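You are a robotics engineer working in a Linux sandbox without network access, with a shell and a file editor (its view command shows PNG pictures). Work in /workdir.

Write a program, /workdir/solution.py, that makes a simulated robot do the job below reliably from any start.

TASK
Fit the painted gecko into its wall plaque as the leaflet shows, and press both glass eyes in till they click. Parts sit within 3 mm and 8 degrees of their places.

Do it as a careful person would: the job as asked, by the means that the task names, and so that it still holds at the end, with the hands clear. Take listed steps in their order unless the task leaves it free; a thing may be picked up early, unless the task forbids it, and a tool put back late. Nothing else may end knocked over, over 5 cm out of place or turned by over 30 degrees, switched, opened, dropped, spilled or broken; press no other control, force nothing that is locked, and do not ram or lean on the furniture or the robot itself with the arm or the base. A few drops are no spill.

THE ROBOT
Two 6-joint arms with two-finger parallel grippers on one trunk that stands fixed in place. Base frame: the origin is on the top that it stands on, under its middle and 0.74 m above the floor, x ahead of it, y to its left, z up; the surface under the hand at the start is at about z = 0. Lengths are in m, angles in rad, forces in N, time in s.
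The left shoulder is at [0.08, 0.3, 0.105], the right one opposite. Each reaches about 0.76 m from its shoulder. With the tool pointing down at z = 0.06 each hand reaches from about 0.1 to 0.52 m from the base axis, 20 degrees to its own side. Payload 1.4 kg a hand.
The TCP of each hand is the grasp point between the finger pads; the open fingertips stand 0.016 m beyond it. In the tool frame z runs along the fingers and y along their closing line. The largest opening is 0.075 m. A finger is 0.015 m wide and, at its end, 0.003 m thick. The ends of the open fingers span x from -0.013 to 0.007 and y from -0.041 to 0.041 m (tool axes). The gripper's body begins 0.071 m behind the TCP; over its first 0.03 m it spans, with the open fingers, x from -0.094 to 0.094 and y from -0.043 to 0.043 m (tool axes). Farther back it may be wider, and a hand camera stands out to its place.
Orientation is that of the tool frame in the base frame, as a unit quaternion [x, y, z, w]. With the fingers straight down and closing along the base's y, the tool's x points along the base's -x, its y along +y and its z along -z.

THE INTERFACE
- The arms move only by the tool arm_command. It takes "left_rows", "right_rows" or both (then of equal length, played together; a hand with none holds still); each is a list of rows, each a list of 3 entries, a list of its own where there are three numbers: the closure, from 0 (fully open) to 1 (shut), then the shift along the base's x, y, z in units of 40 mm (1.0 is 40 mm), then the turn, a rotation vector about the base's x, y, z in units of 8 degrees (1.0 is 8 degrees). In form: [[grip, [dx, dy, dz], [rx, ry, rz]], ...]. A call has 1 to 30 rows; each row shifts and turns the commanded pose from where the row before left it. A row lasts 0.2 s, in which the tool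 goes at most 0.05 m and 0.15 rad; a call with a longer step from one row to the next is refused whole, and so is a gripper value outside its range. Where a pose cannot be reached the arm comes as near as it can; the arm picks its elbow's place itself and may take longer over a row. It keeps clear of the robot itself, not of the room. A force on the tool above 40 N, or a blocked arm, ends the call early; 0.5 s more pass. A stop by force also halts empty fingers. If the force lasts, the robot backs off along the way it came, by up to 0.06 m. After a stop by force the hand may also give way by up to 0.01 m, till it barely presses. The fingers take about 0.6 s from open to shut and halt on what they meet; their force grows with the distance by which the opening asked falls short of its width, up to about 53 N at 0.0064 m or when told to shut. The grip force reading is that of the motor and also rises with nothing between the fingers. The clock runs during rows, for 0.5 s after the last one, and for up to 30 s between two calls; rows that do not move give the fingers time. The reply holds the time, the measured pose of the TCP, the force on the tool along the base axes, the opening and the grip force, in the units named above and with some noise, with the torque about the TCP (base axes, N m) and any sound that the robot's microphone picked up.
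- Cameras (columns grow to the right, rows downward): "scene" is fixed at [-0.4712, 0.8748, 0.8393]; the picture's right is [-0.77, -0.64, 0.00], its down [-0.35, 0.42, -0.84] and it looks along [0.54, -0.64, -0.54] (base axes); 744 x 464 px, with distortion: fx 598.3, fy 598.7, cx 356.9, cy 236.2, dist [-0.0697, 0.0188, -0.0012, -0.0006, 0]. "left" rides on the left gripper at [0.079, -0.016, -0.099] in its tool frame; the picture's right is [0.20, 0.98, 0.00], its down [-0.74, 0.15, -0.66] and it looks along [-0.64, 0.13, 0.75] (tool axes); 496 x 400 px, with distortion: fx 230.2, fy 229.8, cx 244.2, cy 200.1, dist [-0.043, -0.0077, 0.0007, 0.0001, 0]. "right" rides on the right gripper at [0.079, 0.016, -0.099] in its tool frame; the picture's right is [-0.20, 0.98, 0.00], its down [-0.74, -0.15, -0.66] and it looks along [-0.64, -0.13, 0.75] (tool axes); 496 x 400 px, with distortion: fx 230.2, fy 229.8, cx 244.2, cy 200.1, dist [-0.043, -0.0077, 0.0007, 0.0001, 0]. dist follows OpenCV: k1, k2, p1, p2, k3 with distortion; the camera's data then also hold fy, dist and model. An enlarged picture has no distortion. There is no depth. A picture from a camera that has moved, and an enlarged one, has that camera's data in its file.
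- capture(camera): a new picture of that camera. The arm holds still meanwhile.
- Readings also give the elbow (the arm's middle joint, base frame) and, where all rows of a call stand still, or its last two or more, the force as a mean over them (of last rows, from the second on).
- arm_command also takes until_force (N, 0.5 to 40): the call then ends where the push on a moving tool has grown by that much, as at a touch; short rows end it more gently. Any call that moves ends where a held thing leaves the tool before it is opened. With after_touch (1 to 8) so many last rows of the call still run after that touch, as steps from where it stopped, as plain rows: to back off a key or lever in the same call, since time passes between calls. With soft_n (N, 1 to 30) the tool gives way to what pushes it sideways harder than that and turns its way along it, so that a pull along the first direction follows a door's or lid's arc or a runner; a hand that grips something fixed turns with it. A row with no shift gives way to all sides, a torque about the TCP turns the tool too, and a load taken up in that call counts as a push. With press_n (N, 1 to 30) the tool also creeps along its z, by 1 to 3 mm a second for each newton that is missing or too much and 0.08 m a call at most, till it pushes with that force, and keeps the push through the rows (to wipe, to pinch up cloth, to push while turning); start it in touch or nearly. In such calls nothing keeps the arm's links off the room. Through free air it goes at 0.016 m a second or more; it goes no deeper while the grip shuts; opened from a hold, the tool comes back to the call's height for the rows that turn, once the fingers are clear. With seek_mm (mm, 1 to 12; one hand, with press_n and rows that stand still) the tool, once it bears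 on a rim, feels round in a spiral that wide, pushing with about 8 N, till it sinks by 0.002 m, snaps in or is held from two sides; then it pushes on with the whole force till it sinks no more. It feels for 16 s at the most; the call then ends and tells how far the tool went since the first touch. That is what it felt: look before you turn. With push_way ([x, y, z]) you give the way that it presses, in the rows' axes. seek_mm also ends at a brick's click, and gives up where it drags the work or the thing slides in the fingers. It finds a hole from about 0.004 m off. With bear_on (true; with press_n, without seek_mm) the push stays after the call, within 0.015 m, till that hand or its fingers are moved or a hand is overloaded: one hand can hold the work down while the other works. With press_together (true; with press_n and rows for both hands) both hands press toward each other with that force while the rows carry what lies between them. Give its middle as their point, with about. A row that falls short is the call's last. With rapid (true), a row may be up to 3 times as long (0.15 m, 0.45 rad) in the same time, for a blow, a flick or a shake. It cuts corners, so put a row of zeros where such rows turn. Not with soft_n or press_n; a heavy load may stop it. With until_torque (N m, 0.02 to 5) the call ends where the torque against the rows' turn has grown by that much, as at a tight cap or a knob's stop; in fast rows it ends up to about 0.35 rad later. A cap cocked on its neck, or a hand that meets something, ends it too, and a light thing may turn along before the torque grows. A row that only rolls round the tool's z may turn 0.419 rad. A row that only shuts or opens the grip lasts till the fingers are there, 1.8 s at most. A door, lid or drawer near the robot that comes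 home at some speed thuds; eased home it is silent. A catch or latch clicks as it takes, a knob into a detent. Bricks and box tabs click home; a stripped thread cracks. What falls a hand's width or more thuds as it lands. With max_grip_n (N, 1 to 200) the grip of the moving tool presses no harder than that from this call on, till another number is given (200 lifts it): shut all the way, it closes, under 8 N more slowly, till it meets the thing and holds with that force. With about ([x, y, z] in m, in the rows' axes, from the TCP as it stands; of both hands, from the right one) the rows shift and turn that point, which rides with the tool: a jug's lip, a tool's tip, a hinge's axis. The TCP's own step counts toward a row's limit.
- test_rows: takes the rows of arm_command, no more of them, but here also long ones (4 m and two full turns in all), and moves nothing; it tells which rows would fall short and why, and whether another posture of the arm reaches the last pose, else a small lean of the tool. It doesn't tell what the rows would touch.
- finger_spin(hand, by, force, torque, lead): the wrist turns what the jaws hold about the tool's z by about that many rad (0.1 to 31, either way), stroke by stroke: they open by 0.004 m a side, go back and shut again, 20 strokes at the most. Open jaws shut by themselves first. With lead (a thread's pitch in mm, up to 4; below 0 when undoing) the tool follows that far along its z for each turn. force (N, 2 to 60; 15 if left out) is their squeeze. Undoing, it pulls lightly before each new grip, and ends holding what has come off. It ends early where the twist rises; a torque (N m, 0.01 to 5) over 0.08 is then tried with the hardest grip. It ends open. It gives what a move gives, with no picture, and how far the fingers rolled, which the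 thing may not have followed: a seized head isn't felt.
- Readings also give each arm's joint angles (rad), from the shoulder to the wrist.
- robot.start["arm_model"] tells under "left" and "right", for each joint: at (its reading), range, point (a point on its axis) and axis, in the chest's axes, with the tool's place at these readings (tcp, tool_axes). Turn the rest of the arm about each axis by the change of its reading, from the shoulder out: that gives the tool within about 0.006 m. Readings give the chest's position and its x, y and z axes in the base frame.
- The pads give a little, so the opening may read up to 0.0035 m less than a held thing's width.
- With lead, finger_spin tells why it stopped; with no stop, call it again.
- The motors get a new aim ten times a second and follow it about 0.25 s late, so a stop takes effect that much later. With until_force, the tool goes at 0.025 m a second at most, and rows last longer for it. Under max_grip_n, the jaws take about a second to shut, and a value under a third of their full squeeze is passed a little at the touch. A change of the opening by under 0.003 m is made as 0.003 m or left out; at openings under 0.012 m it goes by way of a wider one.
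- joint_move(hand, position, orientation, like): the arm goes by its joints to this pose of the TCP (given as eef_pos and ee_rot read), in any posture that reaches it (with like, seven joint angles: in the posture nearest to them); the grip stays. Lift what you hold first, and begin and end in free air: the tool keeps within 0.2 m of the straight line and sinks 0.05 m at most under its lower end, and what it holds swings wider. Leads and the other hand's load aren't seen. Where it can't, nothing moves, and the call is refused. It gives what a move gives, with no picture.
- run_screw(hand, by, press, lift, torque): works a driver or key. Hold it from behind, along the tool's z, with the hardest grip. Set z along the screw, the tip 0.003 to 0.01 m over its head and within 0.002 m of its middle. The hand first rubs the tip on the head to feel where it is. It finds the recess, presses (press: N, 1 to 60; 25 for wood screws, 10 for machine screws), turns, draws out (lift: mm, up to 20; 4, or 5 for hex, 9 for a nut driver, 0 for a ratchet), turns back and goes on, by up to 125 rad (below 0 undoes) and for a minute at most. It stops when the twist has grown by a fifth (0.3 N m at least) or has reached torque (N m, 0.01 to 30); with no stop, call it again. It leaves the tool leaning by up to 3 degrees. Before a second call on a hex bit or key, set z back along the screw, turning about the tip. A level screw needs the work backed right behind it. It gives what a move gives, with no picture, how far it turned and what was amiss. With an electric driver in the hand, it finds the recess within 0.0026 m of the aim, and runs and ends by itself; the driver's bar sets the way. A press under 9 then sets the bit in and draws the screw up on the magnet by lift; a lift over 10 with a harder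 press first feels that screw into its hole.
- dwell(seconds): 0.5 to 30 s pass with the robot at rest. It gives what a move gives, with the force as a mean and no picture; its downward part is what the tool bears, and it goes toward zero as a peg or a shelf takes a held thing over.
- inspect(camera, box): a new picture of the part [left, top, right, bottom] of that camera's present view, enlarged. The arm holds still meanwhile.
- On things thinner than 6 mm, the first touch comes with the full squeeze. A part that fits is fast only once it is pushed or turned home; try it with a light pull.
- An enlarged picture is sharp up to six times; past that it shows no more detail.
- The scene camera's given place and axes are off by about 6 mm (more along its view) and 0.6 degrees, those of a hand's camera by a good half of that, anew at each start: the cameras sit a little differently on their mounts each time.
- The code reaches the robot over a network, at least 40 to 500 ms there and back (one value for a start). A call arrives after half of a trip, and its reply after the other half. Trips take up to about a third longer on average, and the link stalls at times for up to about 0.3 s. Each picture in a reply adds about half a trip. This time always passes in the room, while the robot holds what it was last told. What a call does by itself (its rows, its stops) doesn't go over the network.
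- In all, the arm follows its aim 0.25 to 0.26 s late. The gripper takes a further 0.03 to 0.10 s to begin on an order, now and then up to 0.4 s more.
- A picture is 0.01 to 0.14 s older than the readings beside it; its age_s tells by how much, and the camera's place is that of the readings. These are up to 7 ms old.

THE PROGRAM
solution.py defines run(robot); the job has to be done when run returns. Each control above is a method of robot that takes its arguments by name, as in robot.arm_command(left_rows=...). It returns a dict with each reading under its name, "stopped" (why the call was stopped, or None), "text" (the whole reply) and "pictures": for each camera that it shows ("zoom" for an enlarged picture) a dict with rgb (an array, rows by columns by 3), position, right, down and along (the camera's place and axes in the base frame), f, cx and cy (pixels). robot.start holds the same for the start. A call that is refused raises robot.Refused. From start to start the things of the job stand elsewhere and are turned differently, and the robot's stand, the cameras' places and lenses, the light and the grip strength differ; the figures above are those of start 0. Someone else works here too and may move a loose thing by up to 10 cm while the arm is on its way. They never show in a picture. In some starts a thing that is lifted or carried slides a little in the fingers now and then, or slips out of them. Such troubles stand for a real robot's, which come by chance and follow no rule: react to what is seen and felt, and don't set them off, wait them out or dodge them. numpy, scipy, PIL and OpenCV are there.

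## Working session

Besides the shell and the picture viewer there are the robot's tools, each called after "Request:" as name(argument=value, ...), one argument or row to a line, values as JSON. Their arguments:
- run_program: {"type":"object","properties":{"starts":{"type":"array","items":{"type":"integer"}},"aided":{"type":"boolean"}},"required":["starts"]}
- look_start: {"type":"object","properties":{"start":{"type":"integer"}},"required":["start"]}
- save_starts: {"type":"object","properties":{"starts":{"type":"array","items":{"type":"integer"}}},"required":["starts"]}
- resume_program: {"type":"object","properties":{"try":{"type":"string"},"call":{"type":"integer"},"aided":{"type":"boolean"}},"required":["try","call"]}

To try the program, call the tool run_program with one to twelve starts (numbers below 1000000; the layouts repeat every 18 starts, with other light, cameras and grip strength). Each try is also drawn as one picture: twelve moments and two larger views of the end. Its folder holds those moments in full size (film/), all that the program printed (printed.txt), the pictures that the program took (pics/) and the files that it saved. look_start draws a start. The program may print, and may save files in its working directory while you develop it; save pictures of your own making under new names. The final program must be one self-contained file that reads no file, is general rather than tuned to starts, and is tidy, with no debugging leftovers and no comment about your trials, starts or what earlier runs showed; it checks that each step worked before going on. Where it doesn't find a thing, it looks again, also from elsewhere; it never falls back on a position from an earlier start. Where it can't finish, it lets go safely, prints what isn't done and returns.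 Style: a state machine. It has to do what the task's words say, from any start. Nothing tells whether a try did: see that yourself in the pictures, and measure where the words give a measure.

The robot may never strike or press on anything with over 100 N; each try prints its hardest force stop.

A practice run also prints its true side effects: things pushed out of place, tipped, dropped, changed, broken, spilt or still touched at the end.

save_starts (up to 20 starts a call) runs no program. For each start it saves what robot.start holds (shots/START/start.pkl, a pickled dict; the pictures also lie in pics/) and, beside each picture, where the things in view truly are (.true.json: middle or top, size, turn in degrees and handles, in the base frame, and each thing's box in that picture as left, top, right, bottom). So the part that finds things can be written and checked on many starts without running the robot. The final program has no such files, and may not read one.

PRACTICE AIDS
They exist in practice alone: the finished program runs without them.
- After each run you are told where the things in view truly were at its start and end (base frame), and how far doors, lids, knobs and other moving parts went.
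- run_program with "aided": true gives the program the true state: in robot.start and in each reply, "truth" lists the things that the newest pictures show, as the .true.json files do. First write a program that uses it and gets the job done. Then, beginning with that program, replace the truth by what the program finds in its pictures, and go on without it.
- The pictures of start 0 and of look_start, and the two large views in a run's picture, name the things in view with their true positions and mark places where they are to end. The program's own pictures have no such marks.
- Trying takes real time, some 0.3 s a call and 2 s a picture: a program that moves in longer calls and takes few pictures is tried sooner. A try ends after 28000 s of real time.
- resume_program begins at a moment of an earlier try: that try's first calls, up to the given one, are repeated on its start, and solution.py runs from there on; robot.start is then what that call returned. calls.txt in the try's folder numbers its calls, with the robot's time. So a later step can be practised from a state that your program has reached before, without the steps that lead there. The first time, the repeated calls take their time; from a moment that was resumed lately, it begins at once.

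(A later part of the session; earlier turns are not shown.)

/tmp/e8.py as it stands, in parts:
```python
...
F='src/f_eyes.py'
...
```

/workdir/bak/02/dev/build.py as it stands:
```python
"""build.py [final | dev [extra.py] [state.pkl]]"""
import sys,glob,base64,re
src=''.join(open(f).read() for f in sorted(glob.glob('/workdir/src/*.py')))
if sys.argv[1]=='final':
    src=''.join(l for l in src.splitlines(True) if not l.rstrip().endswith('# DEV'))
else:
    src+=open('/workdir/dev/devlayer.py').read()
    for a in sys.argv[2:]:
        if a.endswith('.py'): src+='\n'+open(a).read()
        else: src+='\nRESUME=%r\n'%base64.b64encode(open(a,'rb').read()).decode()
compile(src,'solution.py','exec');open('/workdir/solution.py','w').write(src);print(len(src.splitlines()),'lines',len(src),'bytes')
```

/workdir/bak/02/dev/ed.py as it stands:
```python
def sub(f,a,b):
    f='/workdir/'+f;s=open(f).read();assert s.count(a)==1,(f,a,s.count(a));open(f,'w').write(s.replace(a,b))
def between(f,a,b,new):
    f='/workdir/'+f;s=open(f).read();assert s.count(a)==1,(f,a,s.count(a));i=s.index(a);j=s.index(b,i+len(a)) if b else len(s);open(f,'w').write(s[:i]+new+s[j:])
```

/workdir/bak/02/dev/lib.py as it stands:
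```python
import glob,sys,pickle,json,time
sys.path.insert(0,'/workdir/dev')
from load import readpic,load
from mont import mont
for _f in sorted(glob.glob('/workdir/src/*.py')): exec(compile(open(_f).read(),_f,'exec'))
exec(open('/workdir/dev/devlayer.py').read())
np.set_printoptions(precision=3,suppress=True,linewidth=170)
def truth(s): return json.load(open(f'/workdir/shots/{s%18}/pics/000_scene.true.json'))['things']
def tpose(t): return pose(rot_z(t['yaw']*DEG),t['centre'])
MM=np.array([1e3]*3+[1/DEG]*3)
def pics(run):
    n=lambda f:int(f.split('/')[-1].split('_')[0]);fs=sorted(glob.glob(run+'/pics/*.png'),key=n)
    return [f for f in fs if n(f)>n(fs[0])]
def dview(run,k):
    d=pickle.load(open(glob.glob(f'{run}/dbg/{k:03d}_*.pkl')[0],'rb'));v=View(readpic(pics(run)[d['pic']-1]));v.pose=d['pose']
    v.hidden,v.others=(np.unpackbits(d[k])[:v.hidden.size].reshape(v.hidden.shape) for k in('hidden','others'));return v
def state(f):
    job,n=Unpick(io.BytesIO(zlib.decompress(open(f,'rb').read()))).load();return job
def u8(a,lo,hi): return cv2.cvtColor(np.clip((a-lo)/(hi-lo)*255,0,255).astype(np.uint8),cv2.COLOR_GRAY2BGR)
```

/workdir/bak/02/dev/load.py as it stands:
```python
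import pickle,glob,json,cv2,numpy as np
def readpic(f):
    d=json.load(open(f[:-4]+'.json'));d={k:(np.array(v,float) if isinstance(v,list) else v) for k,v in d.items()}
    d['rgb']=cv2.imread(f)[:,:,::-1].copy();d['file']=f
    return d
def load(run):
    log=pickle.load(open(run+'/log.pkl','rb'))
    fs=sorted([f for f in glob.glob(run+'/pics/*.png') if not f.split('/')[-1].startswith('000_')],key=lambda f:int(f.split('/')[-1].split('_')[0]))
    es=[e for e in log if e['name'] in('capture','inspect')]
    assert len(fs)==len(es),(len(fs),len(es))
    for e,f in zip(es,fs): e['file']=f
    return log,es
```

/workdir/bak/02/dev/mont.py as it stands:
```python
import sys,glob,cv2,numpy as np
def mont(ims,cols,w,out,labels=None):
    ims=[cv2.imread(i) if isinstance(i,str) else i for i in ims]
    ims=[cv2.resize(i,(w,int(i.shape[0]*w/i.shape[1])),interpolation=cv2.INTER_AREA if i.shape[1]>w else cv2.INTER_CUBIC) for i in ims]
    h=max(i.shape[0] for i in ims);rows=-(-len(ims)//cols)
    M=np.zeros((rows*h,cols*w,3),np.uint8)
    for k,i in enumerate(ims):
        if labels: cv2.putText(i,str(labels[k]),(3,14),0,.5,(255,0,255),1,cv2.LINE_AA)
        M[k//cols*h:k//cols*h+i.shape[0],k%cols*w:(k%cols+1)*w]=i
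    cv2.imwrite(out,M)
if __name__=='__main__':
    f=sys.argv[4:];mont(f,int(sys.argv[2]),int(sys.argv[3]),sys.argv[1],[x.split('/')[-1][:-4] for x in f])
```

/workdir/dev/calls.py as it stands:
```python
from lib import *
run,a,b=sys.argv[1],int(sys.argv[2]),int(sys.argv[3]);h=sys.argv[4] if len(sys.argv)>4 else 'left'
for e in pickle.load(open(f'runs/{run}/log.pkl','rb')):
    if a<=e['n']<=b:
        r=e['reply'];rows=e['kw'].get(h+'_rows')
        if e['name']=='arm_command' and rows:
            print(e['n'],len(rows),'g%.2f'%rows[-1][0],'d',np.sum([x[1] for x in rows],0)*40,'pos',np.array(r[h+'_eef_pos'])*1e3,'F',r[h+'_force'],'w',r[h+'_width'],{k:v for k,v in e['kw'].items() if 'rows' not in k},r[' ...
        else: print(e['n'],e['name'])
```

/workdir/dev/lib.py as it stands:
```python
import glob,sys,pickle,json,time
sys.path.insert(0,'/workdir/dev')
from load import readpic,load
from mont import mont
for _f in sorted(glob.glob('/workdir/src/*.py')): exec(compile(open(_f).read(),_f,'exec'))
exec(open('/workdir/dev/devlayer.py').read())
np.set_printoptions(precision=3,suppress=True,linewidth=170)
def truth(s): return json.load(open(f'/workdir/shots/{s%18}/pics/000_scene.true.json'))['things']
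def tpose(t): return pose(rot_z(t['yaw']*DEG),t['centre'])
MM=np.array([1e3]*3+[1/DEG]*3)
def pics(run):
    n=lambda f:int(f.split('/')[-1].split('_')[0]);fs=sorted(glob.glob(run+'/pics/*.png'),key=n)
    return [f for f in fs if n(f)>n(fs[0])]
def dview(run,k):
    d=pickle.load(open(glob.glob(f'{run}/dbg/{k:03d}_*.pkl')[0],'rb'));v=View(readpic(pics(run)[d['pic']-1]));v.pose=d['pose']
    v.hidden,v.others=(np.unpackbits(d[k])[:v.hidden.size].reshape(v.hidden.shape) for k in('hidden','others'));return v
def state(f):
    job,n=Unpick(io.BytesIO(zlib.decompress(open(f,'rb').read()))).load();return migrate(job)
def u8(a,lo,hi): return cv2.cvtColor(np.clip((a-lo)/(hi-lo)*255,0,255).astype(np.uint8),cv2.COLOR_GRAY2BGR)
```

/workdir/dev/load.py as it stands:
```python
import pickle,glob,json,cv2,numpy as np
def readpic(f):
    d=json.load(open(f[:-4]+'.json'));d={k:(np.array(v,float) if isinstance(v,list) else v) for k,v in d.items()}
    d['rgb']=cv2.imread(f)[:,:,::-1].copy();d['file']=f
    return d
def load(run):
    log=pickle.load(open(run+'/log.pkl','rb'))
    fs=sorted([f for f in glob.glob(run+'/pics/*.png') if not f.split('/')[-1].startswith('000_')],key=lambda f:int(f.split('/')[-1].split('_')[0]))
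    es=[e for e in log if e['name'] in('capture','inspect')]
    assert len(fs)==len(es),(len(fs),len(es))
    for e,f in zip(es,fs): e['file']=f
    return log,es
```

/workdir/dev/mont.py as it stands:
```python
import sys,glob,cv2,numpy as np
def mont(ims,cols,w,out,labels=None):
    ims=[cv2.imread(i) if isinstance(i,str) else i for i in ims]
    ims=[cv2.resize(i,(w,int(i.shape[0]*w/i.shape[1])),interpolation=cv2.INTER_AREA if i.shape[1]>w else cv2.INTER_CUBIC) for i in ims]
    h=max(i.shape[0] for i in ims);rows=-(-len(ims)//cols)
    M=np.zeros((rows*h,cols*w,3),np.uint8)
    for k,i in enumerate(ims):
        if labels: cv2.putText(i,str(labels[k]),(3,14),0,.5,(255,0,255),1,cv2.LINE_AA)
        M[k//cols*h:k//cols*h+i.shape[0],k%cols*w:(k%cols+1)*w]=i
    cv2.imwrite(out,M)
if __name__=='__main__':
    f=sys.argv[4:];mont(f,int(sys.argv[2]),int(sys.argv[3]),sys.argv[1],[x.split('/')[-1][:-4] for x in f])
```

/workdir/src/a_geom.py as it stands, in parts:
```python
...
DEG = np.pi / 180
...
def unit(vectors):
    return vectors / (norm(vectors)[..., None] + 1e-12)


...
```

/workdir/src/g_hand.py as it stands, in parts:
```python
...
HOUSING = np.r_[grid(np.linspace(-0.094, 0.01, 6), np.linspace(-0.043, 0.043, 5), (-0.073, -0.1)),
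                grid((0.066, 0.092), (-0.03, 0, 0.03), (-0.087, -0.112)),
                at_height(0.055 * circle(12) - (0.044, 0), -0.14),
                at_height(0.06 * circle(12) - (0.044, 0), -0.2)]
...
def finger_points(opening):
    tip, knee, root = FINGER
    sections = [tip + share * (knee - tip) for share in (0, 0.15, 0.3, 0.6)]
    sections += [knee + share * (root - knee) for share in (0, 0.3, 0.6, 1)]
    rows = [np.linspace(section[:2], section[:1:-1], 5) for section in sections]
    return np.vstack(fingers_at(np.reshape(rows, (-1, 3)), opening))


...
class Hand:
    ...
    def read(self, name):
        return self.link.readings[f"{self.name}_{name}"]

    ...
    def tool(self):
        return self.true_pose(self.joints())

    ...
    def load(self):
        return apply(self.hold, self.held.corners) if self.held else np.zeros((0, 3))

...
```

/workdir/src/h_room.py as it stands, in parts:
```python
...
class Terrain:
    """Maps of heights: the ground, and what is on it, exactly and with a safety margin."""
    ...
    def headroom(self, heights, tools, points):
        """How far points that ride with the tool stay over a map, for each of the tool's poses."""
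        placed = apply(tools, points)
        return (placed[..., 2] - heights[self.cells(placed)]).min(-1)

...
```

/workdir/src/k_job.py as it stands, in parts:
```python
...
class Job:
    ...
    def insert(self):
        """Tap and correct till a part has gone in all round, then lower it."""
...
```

View /workdir/v/a.png

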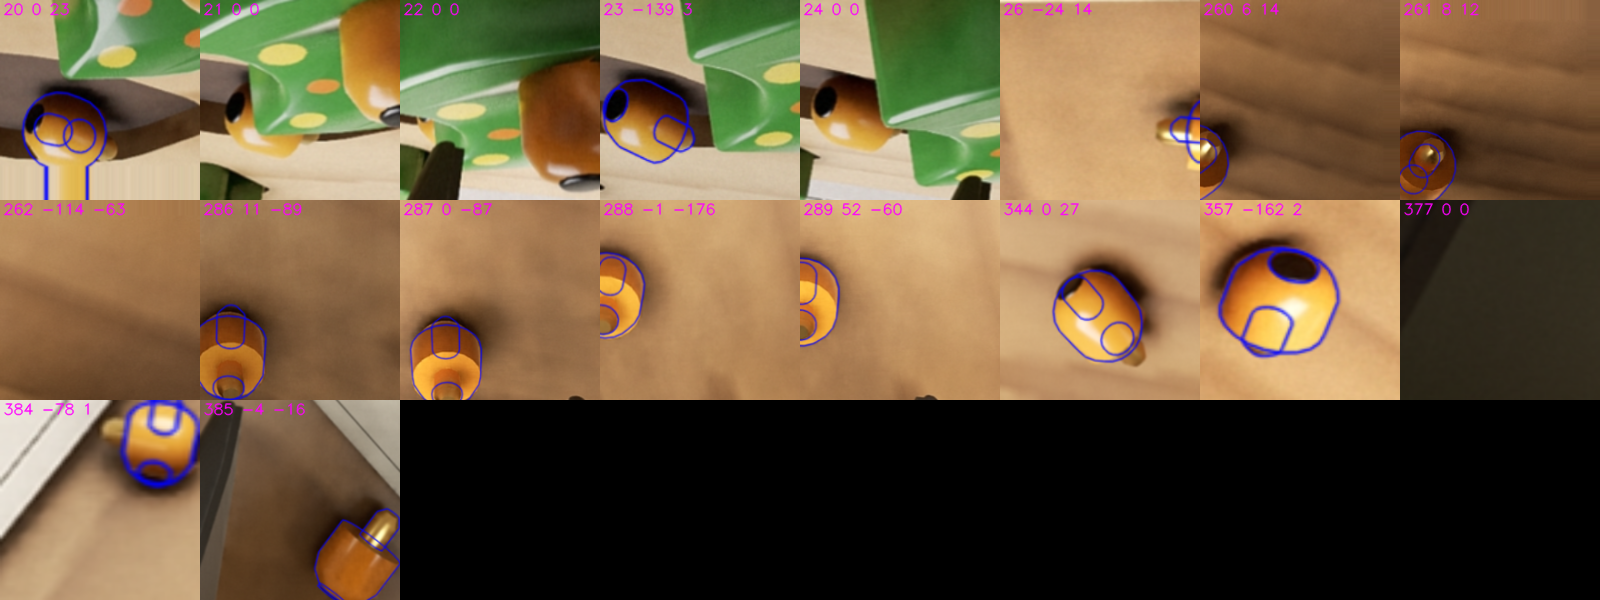

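```bash
cd /workdir; python3 - <<'E'
import pickle
S=pickle.load(open('dev/eyes.pkl','rb'))
for i in (285,286,289,290): print(S[i]['run'],S[i]['k'],S[i]['t'])
E
f=runs/024_start16/log.txt; n=$(grep -n "APPROACH eye" $f | head -1 | cut -d: -f1); tail -n +$n $f | grep -v "calibrate\|no eye\|hold change\|go \|CHOOSE\|offset" | cut -c1-130 | head -64
```

```text
runs/024_start13 149 {'name': 'glass eye', 'centre': [0.242, 0.065, 0.006], 'size': [0.012, 0.012, 0.017], 'yaw': 90.0, 'tilt': 88, 'foot_top_z': [-0.002, 0.014]}
runs/024_start13 152 {'name': 'glass eye', 'centre': [0.258, 0.074, 0.009], 'size': [0.012, 0.012, 0.017], 'yaw': 60.0, 'tilt': 180, 'foot_top_z': [0.0, 0.017]}
runs/024_start13 155 {'name': 'glass eye', 'centre': [0.258, 0.074, 0.009], 'size': [0.012, 0.012, 0.017], 'yaw': 60.0, 'tilt': 180, 'foot_top_z': [0.0, 0.017]}
runs/024_start13 156 {'name': 'glass eye', 'centre': [0.455, 0.319, 0.021], 'size': [0.012, 0.012, 0.017], 'yaw': -92.0, 'tilt': 0, 'foot_top_z': [0.012, 0.029]}
337 t491 == APPROACH eye
337 t491 plan eye left final c1.1 lean34 w12 gap7 gc0.0
340 t494   saw 100 eye [1.00 0.00] z 0.0157 miss 0.4 [0.2704 0.2326 0.0160] yaw 108.8 tilt 87.3 [61 0 22]
340 t494 plan eye left final c1.0 lean34 w12 gap7 gc0.0
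340 t494 == GRASP eye
342 t497   saw 101 eye [1.00 0.00] z 0.0159 miss -0.2 [0.2693 0.2323 0.0176] yaw 106.5 tilt 81.2 [61 0 20]
342 t497 correction [0.17 -1.01 -0.07 -0.26 0.00 0.39]
346 t504 ground [0.19 -0.63 7.18] [0.90 -0.40 3.90]
346 t504 at pick [0.19 -0.63 4.72] [2.10 -0.03 -4.28 0.00 -0.17 -0.26]
347 t506 held up left stopped in row 2 (left hand): the held thing left the tool; the commanded pose is now the measured one time_
347 t506 width 0.0000 0.0120
349 t510 == APPROACH eye
349 t510 plan eye left final c3.0 lean34 w12 gap7 gc0.0
352 t512   saw 102 eye [1.00 0.00] z 0.0150 miss 2.9 [0.2725 0.2368 0.0155] yaw 119.7 tilt 86.5 [61 0 23]
352 t512 plan eye left final c1.5 lean34 w12 gap7 gc0.0
355 t515   saw 103 eye [1.00 0.00] z 0.0159 miss -0.7 [0.2723 0.2366 0.0153] yaw 120.7 tilt 86.0 [61 0 22]
355 t515 plan eye left final c1.5 lean34 w12 gap7 gc0.0
355 t515 == GRASP eye
357 t518   saw 104 eye [1.00 0.00] z 0.0160 miss -2.2 [0.2715 0.2366 0.0192] yaw 112.7 tilt 82.9 [62 0 20]
357 t518 correction [0.27 -0.43 -0.00 -0.30 0.00 0.44]
365 t530 ground [-0.76 -0.31 7.28] [-0.10 -1.10 6.40]
365 t530 at pick [-0.76 -0.31 4.80] [2.77 -0.81 -3.92 -0.08 -0.12 0.03]
366 t531 width 0.0105 0.0120
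368 t533   saw 105 eye [1.00 0.00]  [0.2712 0.2358 0.0522] yaw 119.2 tilt 88.1 [14 0 22]
368 t533 == CARRY eye
368 t533 onward left final c0.3 lean0 w12 gap0 gc0.0
370 t540 == ALIGN eye
371 t540   saw 106 eye [0.91 0.00]  [0.3331 0.1056 0.0685] yaw -167.6 tilt 0.8 [11 0 22]
371 t540   saw 106 plaque [0.00 0.00]  [0.3175 -0.0077 0.0079] yaw -88.1 tilt 0.2 [0 0 91]
373 t543   saw 107 eye [1.00 0.00]  [0.3310 0.1037 0.0490] yaw -167.8 tilt 0.7 [14 0 22]
374 t545 == PEG eye
376 t549 RIM [1.67 5.05 6.28] [-1.00 0.10 2.40]
378 t551   saw 108 eye [1.00 0.00]  [0.3317 0.1032 0.0357] yaw -167.7 tilt 0.5 [14 0 22]
380 t553   saw 109 eye [1.00 0.00]  [0.3303 0.1039 0.0345] yaw -168.0 tilt 0.3 [13 0 22]
382 t556   saw 110 eye [1.00 0.00]  [0.3316 0.1050 0.0359] yaw -167.7 tilt 0.2 [13 0 22]
384 t558   saw 111 eye [1.00 0.00]  [0.3319 0.1048 0.0365] yaw -167.7 tilt 0.3 [13 0 22]
386 t562   landed [1.29 0.73 4.12] -2.1567 [-0.90 -0.10 2.60]
387 t565   landed [1.35 0.73 4.05] -2.2287 [-0.50 -0.30 3.30]
388 t567 PEG left [0.00 0.00] at [0.16 -0.21 8.93] to [1.41 0.79 4.09] -2.1927
388 t567 == RELEASE eye
392 t573 == CHECK eye
393 t573   saw 112 head [0.99 0.97]  [0.3209 0.1041 0.0177] yaw -87.9 tilt 0.1 [90 33]
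393 t573   saw 112 eye [0.86 1.00]  [0.3328 0.1041 0.0274] yaw -87.9 tilt 0.1 [58 8 0]
393 t573 EYE [-0.04 -0.01 1.65 0.02 -0.08 0.00] [58 8 0] [0.86 1.00 0.00]
393 t573 == PRESS eye
396 t579   saw 113 plaque [1.00 0.93]  [0.3183 -0.0074 0.0093] yaw -88.0 tilt 0.5 [15 14 36]
398 t581   saw 114 plaque [1.00 0.92]  [0.3181 -0.0081 0.0096] yaw -88.1 tilt 0.5 [10 13 30]
401 t587 pushed 5 [-0.50 -0.00 -5.00] F [-0.19 0.40 6.52] tip [0.0000 0.0000 0.0000] turn [0.4324 0.4222 -0.1735] False
402 t589 pushed 9 [-1.24 0.20 -8.24] F [0.29 0.72 8.85] tip [-1.85 0.22 -0.59] turn [0.5102 0.5846 -0.0594] False
403 t591 pushed 13 [-1.95 0.56 -12.31] F [2.38 -0.51 13.52] tip [-3.14 1.43 -1.93] turn [0.69 0.93 -0.29] False
404 t594 pushed 17 [-1.81 0.30 -16.05] F [2.06 0.12 16.93] tip [-3.44 1.33 -2.33] turn [0.66 0.88 -0.29] False
405 t596 pushed 21 [-2.03 0.36 -20.09] F [1.96 0.31 20.10] tip [-4.51 1.73 -3.27] turn [0.71 1.24 -0.29] False
409 t602   saw 115 head [1.00 1.00]  [0.3201 0.1033 0.0182] yaw -87.8 tilt 0.5 [90 71]
409 t602   saw 115 eye [0.82 1.00]  [0.3320 0.1034 0.0270] yaw -87.8 tilt 0.1 [68 28 0]
409 t602 EYE [-0.01 -0.06 0.85 0.41 -0.09 0.00] [68 28 0] [0.82 1.00 0.00]
409 t602 == PRESS eye
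412 t604   saw 116 plaque [1.00 1.00]  [0.3173 -0.0083 0.0101] yaw -88.4 tilt 1.3 [20 11 32]
414 t607   saw 117 plaque [1.00 0.93]  [0.3168 -0.0087 0.0104] yaw -88.5 tilt 1.6 [10 14 32]
417 t612 pushed 5 [-0.50 0.00 -5.00] F [-0.91 1.40 7.49] tip [0.0000 0.0000 0.0000] turn [0.1730 0.1640 -0.2225] False
418 t614 pushed 9 [-1.60 0.70 -7.75] F [1.71 -0.29 10.49] tip [-1.59 1.60 -1.14] turn [0.3526 0.5179 -0.2226] False
419 t616 pushed 13 [-1.60 0.56 -11.01] F [0.22 1.16 12.79] tip [-2.45 1.53 -1.61] turn [0.48 0.78 -0.11] False
420 t619 pushed 17 [-2.54 1.15 -15.11] F [3.48 -0.62 16.94] tip [-3.90 1.75 -1.99] turn [0.58 0.98 -0.22] False
424 t625   saw 118 head [1.00 1.00]  [0.3193 0.1027 0.0185] yaw -87.5 tilt 0.4 [92 71]
424 t625   saw 118 eye [0.85 1.00]  [0.3313 0.1029 0.0271] yaw -87.5 tilt 0.4 [68 28 0]
```

```bash
cd /workdir; sed -i "s/'F',r\[h+'_force'\],/'F',r[h+'_force'],'T',r[h+'_ft_torque'],/" dev/calls.py; python3 dev/calls.py 024_start16 341 348;python3 dev/calls.py 024_start16 358 367; grep -H "ground" runs/02[2-4]*/log.txt runs/020*/log.txt runs/019*/log.txt| cut -c6-100; f=runs/024_start16/log.txt; awk '$1>424 && $1<456' $f | grep "pushed\|EYE\|HEARD\|press off" | cut -c1-140
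```

```text
341 4 g0.65 d [  7.112 -19.733 -25.311] pos [288.5 220.2  48.5] F [1.4, -2.2, -0.3] T [0.12, -0.02, -0.02] w 0.026 {}  
342 inspect
343 2 g0.65 d [-1.446 -2.533 -0.487] pos [287.8 216.7  47.7] F [1.2, -0.5, 0.7] T [0.02, 0.03, -0.01] w 0.026 {}  
344 3 g0.65 d [  0.   0. -10.] pos [288.4 215.6  39.3] F [-0.6, 1.4, 0.8] T [0.01, 0.02, -0.01] w 0.026 {}  
345 2 g0.65 d [-1.376  0.892 -1.137] pos [287.  216.   37.1] F [-0.1, 0.8, 1.0] T [0.05, 0.02, -0.01] w 0.026 {}  
346 8 g0.65 d [0. 0. 0.] pos [286.9 216.   35. ] F [0.9, -0.4, 3.9] T [-0.49, -0.13, -0.03] w 0.026 {'press_n': 3, 'push_way': [0, 0, -1]}  
347 2 g1.00 d [0. 0. 0.] pos [290.6 216.1  38.1] F [0.0, 0.5, 1.0] T [0.04, 0.0, 0.02] w 0.0 {} stopped in row 2 (left hand): the held thing left the tool; the commanded pose is now the measured one 
348 2 g0.65 d [0. 0. 0.] pos [290.5 215.8  38.1] F [-0.3, -0.3, 0.6] T [0.01, 0.01, -0.03] w 0.026 {}  
358 2 g0.65 d [-0.775 -1.838 -4.235] pos [292.  222.1  47.9] F [-2.3, 1.2, 0.7] T [-0.01, -0.01, 0.0] w 0.026 {}  
359 2 g0.65 d [-1.254  1.17  -0.553] pos [291.3 222.8  46.6] F [1.0, 0.3, 0.0] T [0.01, 0.0, -0.02] w 0.026 {}  
360 2 g0.65 d [-0.677  0.605  0.469] pos [289.9 223.7  46. ] F [2.2, -0.8, 0.5] T [-0.01, 0.01, 0.0] w 0.026 {}  
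361 2 g0.65 d [ 0.462 -0.108  0.924] pos [289.9 223.7  46. ] F [-0.5, -0.2, -0.5] T [-0.01, 0.02, -0.02] w 0.026 {}  
362 2 g0.65 d [ 0.462 -0.108  0.924] pos [289.9 223.7  46.3] F [-1.0, 0.0, -1.4] T [-0.03, -0.03, -0.04] w 0.026 {}  
363 3 g0.65 d [  0.   0. -10.] pos [291.1 222.9  38.9] F [-0.8, -0.3, 1.1] T [0.03, 0.05, -0.04] w 0.026 {}  
364 2 g0.65 d [-0.471  0.42  -1.383] pos [290.  223.   37.4] F [0.5, -0.5, 1.6] T [0.01, 0.06, 0.05] w 0.026 {}  
365 8 g0.65 d [0. 0. 0.] pos [289.8 223.   34.4] F [-0.1, -1.1, 6.4] T [-0.65, -0.23, 0.09] w 0.026 {'press_n': 3, 'push_way': [0, 0, -1]}  
366 2 g1.00 d [0. 0. 0.] pos [289.6 222.9  34.3] F [1.5, -0.8, 4.7] T [-0.52, -0.1, 0.0] w 0.0105 {}  
367 5 g1.00 d [ 0.  0. 45.] pos [289.5 223.6  68.2] F [0.3, -0.6, -1.2] T [-0.02, 0.04, 0.02] w 0.0105 {}  
022_start10/log.txt:442 t484 ground [-0.85 0.56 1.14] [0.20 0.10 4.50]
022_start10/log.txt:465 t511 ground [0.4116 -0.1356 0.0042] [0.20 0.30 3.50]
023_start8/log.txt:562 t847 ground [0.57 0.76 0.71] [-1.30 1.50 5.20]
024_start13/log.txt:469 t541 ground [1.18 0.04 3.55] [0.90 0.80 3.90]
024_start13/log.txt:511 t610 ground [0.34 0.48 -1.40] [-0.10 -2.20 3.80]
024_start14/log.txt:382 t439 ground [0.41 0.05 1.09] [0.80 1.00 4.60]
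024_start15/log.txt:367 t520 ground [0.28 -0.30 2.12] [0.90 -2.70 4.60]
024_start16/log.txt:346 t504 ground [0.19 -0.63 7.18] [0.90 -0.40 3.90]
024_start16/log.txt:365 t530 ground [-0.76 -0.31 7.28] [-0.10 -1.10 6.40]
024_start9/log.txt:403 t608 ground [0.0200 -0.0841 -0.2379] [1.70 -1.30 4.00]
024_start9/log.txt:425 t646 ground [-0.45 0.86 0.89] [-1.00 0.90 5.30]
020_start11/log.txt:435 t494 ground [0.80 0.18 1.85] [1.20 2.60 3.80]
020_start11/log.txt:459 t527 ground [0.29 0.20 2.20] [0.20 -1.00 3.10]
020_start12/log.txt:362 t426 ground [-0.02 -0.53 1.89] [0.60 -2.00 4.30]
020_start7/log.txt:424 t498 ground [1.11 0.10 -1.01] [1.30 1.80 3.40]
020_start7/log.txt:448 t527 ground [-0.29 0.36 1.40] [-1.20 -0.30 3.10]
020_start8/log.txt:234 t356 ground [1.97 -0.73 -0.87] [-1.10 -1.70 5.50]
019_start0/log.txt:365 t553 ground [0.50 -0.92 -0.83] [-4.00 -0.30 5.80]
019_start0/log.txt:429 t649 ground [1.09 -0.97 -0.09] [-0.70 0.00 4.20]
019_start3/log.txt:456 t531 ground [0.3556 -0.1880 0.0387] [1.60 -1.50 5.10]
019_start3/log.txt:484 t564 ground [0.34 -0.63 1.62] [0.80 -0.50 6.70]
019_start5/log.txt:351 t387 ground [0.19 -0.05 0.99] [2.50 -2.20 4.00]
019_start5/log.txt:373 t416 ground [2.17 0.56 -1.64] [0.60 0.00 2.20]
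019_start5/log.txt:438 t494 ground [0.93 -0.27 0.59] [-1.60 1.70 4.40]
019_start5/log.txt:537 t626 ground [1.10 -1.08 1.32] [-0.40 0.00 4.90]
019_start6/log.txt:460 t680 ground [-0.01 0.79 -0.23] [1.30 1.30 4.90]
019_start6/log.txt:482 t716 ground [0.49 1.04 0.01] [0.20 -1.20 4.20]
019_start6/log.txt:506 t751 ground [0.17 -0.09 2.86] [-1.00 0.80 3.10]
427 t627 press offset [0.89 -0.82 26.51]
429 t630 press offset [-1.18 0.02 8.67]
432 t635 pushed 5 [-0.50 0.00 -5.00] F [0.18 0.58 7.42] tip [0.0000 0.0000 0.0000] turn [0.0645 -0.0576 -0.1792] False
433 t638 pushed 9 [-1.06 0.29 -7.79] F [0.02 0.52 10.44] tip [-1.49 0.49 -0.33] turn [0.1683 0.3984 -0.2962] False
434 t640 pushed 13 [-1.90 0.55 -11.07] F [1.98 0.49 12.73] tip [-2.76 1.60 -1.18] turn [0.32 0.71 -0.07] False
435 t642 pushed 17 [-1.96 0.80 -15.21] F [1.22 1.11 16.53] tip [-3.18 1.71 -1.97] turn [0.35 0.76 -0.07] False
436 t644 pushed 21 [-2.60 1.35 -19.44] F [1.26 -0.05 20.56] tip [-4.80 2.63 -3.69] turn [0.55 1.30 -0.18] False
440 t650 EYE [-0.01 -0.07 0.71 0.45 -0.16 -0.00] [68 28 0] [0.88 1.00 0.00]
443 t652 press offset [0.43 -0.75 26.73]
445 t655 press offset [-0.94 -0.20 7.64]
448 t661 pushed 5 [-0.50 -0.00 -5.00] F [1.80 -0.58 7.95] tip [0.0000 0.0000 0.0000] turn [0.1236 0.0678 0.1415] False
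449 t663 pushed 9 [-0.25 -0.29 -7.53] F [0.85 0.15 10.53] tip [-0.2217 -0.0872 -0.4818] turn [0.1757 0.1650 -0.0877] False
450 t665 pushed 13 [-0.67 -0.22 -10.76] F [-0.04 1.20 11.71] tip [-1.30 0.80 -1.31] turn [0.2527 0.5679 -0.0326] False
451 t667 pushed 17 [-1.74 0.38 -15.40] F [2.55 -0.27 16.98] tip [-3.17 1.29 -1.97] turn [0.33 0.85 -0.15] False
452 t669 pushed 21 [-1.72 0.25 -19.41] F [1.42 0.61 20.15] tip [-3.31 1.38 -2.52] turn [0.31 1.05 -0.15] False
453 t671 HEARD [heard: snap]
453 t671 pushed 25 [-2.46 0.55 -23.84] F [2.10 0.83 22.36] tip [-5.44 2.37 -5.07] turn [0.67 1.52 0.02] True
```

```bash
cd /workdir; cat > dev/q.py <<'E'
from lib import *
import re
for run in sorted(glob.glob('runs/019*')+glob.glob('runs/02*')):
    try: L={e['n']:e for e in pickle.load(open(run+'/log.pkl','rb'))}
    except Exception: continue
    for l in open(run+'/log.txt'):
        if ' ground ' not in l: continue
        n=int(l.split()[0]);f=[f for f in sorted(glob.glob(run+'/state/*GRASP.pkl')) if int(f.split('/')[-1][:4])<=n][-1]
        job=state(f);h=job.hand;h.link.readings=L[n]['reply'];T=h.tool();F=np.array(h.read('force'));M=np.array(h.read('ft_torque'))
        t=Terrain(job.world,without=job.thing);back=-unit(T[:3,0]*(1,1,0));lever=np.array([-M[1],M[0],0])@back/F[2]
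        print(run[5:],n,'lean %.0f z %.1f tip %.1f housing %.1f/%.1f lever %.0f F %.1f'%(np.arcsin(T[2,0])/DEG,T[2,3]*1e3,t.headroom(t.exact,T,finger_points(.026))*1e3,t.headroom(t.exact,T,HOUSING)*1e3,t.headroom(t.wide,T,HOUSING)*1e3,lever*1e3,F[2]),l.split('ground')[1].split(']')[0].split()[-1])
E
python3 dev/q.py; python3 - <<'E'
import sys;sys.path.insert(0,'/workdir/dev')
from lib import *
import os
print(os.listdir('runs/024_start16/film'))
E
```

```text
019_start0 365 lean -43 z 17.6 tip 1.1 housing 17.3/17.3 lever -13 F 5.8 -0.83
019_start0 429 lean 37 z 26.8 tip 1.0 housing 27.9/24.8 lever 17 F 4.2 -0.09
019_start3 456 lean -0 z 26.5 tip 0.4 housing 83.9/83.8 lever -3 F 5.1 0.0387
019_start3 484 lean 37 z 28.7 tip 2.8 housing 30.1/30.1 lever 10 F 6.7 1.62
019_start5 351 lean -24 z 19.8 tip 2.3 housing 35.2/35.2 lever -25 F 4.0 0.99
019_start5 373 lean 37 z 31.8 tip 5.8 housing 23.3/23.3 lever -17 F 2.2 -1.64
019_start5 438 lean -47 z 33.4 tip -8.8 housing 15.7/15.7 lever -22 F 4.4 0.59
019_start5 537 lean 40 z 28.0 tip 2.4 housing 22.5/22.5 lever 13 F 4.9 1.32
019_start6 460 lean -0 z 26.5 tip 0.4 housing 89.3/89.3 lever -13 F 4.9 -0.23
019_start6 482 lean -0 z 17.3 tip 1.3 housing 74.4/74.4 lever 7 F 4.2 0.01
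019_start6 506 lean 37 z 20.4 tip 4.6 housing 22.1/22.1 lever 12 F 3.1 2.86
020_start11 435 lean 35 z 19.2 tip 3.2 housing 25.1/25.1 lever 13 F 3.8 1.85
020_start11 459 lean 37 z 19.4 tip 3.5 housing 21.8/21.8 lever 31 F 3.1 2.20
020_start12 362 lean 34 z 28.9 tip 2.9 housing 20.3/20.3 lever 13 F 4.3 1.89
020_start7 424 lean 0 z 16.7 tip 0.7 housing 89.7/79.7 lever -5 F 3.4 -1.01
020_start7 448 lean 37 z 18.5 tip 2.7 housing 19.6/19.6 lever 36 F 3.1 1.40
020_start8 234 lean -37 z 27.7 tip 0.7 housing 42.5/42.5 lever -13 F 5.5 -0.87
022_start10 442 lean 12 z 17.8 tip 2.0 housing 69.7/69.7 lever 29 F 4.5 1.14
022_start10 465 lean 38 z 17.2 tip 1.4 housing 17.7/17.7 lever 17 F 3.5 0.0042
023_start8 562 lean 35 z 17.9 tip 1.9 housing 24.6/24.6 lever 24 F 5.2 0.71
024_start13 469 lean -37 z 19.5 tip 2.4 housing 33.7/23.7 lever -3 F 3.9 3.55
024_start13 511 lean -12 z 17.5 tip 0.2 housing 82.4/82.2 lever 6 F 3.8 -1.40
024_start14 382 lean 34 z 18.6 tip 2.6 housing 27.1/27.1 lever 13 F 4.6 1.09
024_start15 367 lean 38 z 29.0 tip 3.1 housing 19.2/19.2 lever 25 F 4.6 2.12
024_start16 346 lean 34 z 34.2 tip 8.2 housing 16.4/16.4 lever 130 F 3.9 7.18
024_start16 365 lean 34 z 34.5 tip 8.5 housing 16.7/16.7 lever 106 F 6.4 7.28
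024_start9 403 lean -24 z 19.4 tip 1.9 housing 35.2/19.5 lever -11 F 4.0 -0.2379
024_start9 425 lean 40 z 27.7 tip 2.0 housing 23.5/23.5 lever 105 F 5.3 0.89
['01_24s.png', '11_801s.png', '03_102s.png', '02_65s.png', '06_272s.png', '00_0s.png', '05_196s.png', '09_615s.png', '10_720s.png', '07_380s.png', '08_525s.png', '04_140s.png']
```

```bash
cd /workdir; ls; wc -l src/*.py; ls bak; ls runs | tail -20; cat dev/ed.py; cat dev/build.py
```

```text
bak
dev
pics
runs
shots
solution.py
src
start0
v
   171 src/a_geom.py
   132 src/b_shapes.py
   189 src/c_view.py
   188 src/d_parts.py
   148 src/e_table.py
   148 src/f_eyes.py
   418 src/g_hand.py
   101 src/h_room.py
   214 src/i_plan.py
   327 src/j_world.py
   486 src/k_job.py
  2522 total
01
02
03
04
018_start4
019_start0
019_start3
019_start5
019_start6
020_start10
020_start11
020_start12
020_start7
020_start8
020_start9
021_start10
022_start10
023_start8
024_start13
024_start14
024_start15
024_start16
024_start17
024_start9
import glob
def _f(f): return '/workdir/'+f if '/' in f else glob.glob('/workdir/src/'+f+'*')[0]
def sub(f,a,b):
    f=_f(f);s=open(f).read();assert s.count(a)==1,(f,a,s.count(a));open(f,'w').write(s.replace(a,b))
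def between(f,a,b,new):
    f=_f(f);s=open(f).read();assert s.count(a)==1,(f,a,s.count(a));i=s.index(a);j=s.index(b,i+len(a)) if b else len(s);open(f,'w').write(s[:i]+new+s[j:])
"""build.py [final | dev [extra.py] [state.pkl ...]]"""
import sys,glob,base64,re
src=''.join(open(f).read() for f in sorted(glob.glob('/workdir/src/*.py')))
if sys.argv[1]=='final':
    src=''.join(l for l in src.splitlines(True) if not l.rstrip().endswith('# DEV'))
else:
    src+=open('/workdir/dev/devlayer.py').read()
    for a in sys.argv[2:]:
        if a.endswith('.py'): src+='\n'+open(a).read()
    states=[base64.b64encode(open(a,'rb').read()).decode() for a in sys.argv[2:] if a.endswith('.pkl')]
    if states: src+='\nRESUME=%r\n'%states
compile(src,'solution.py','exec');open('/workdir/solution.py','w').write(src);print(len(src.splitlines()),'lines',len(src),'bytes')
```

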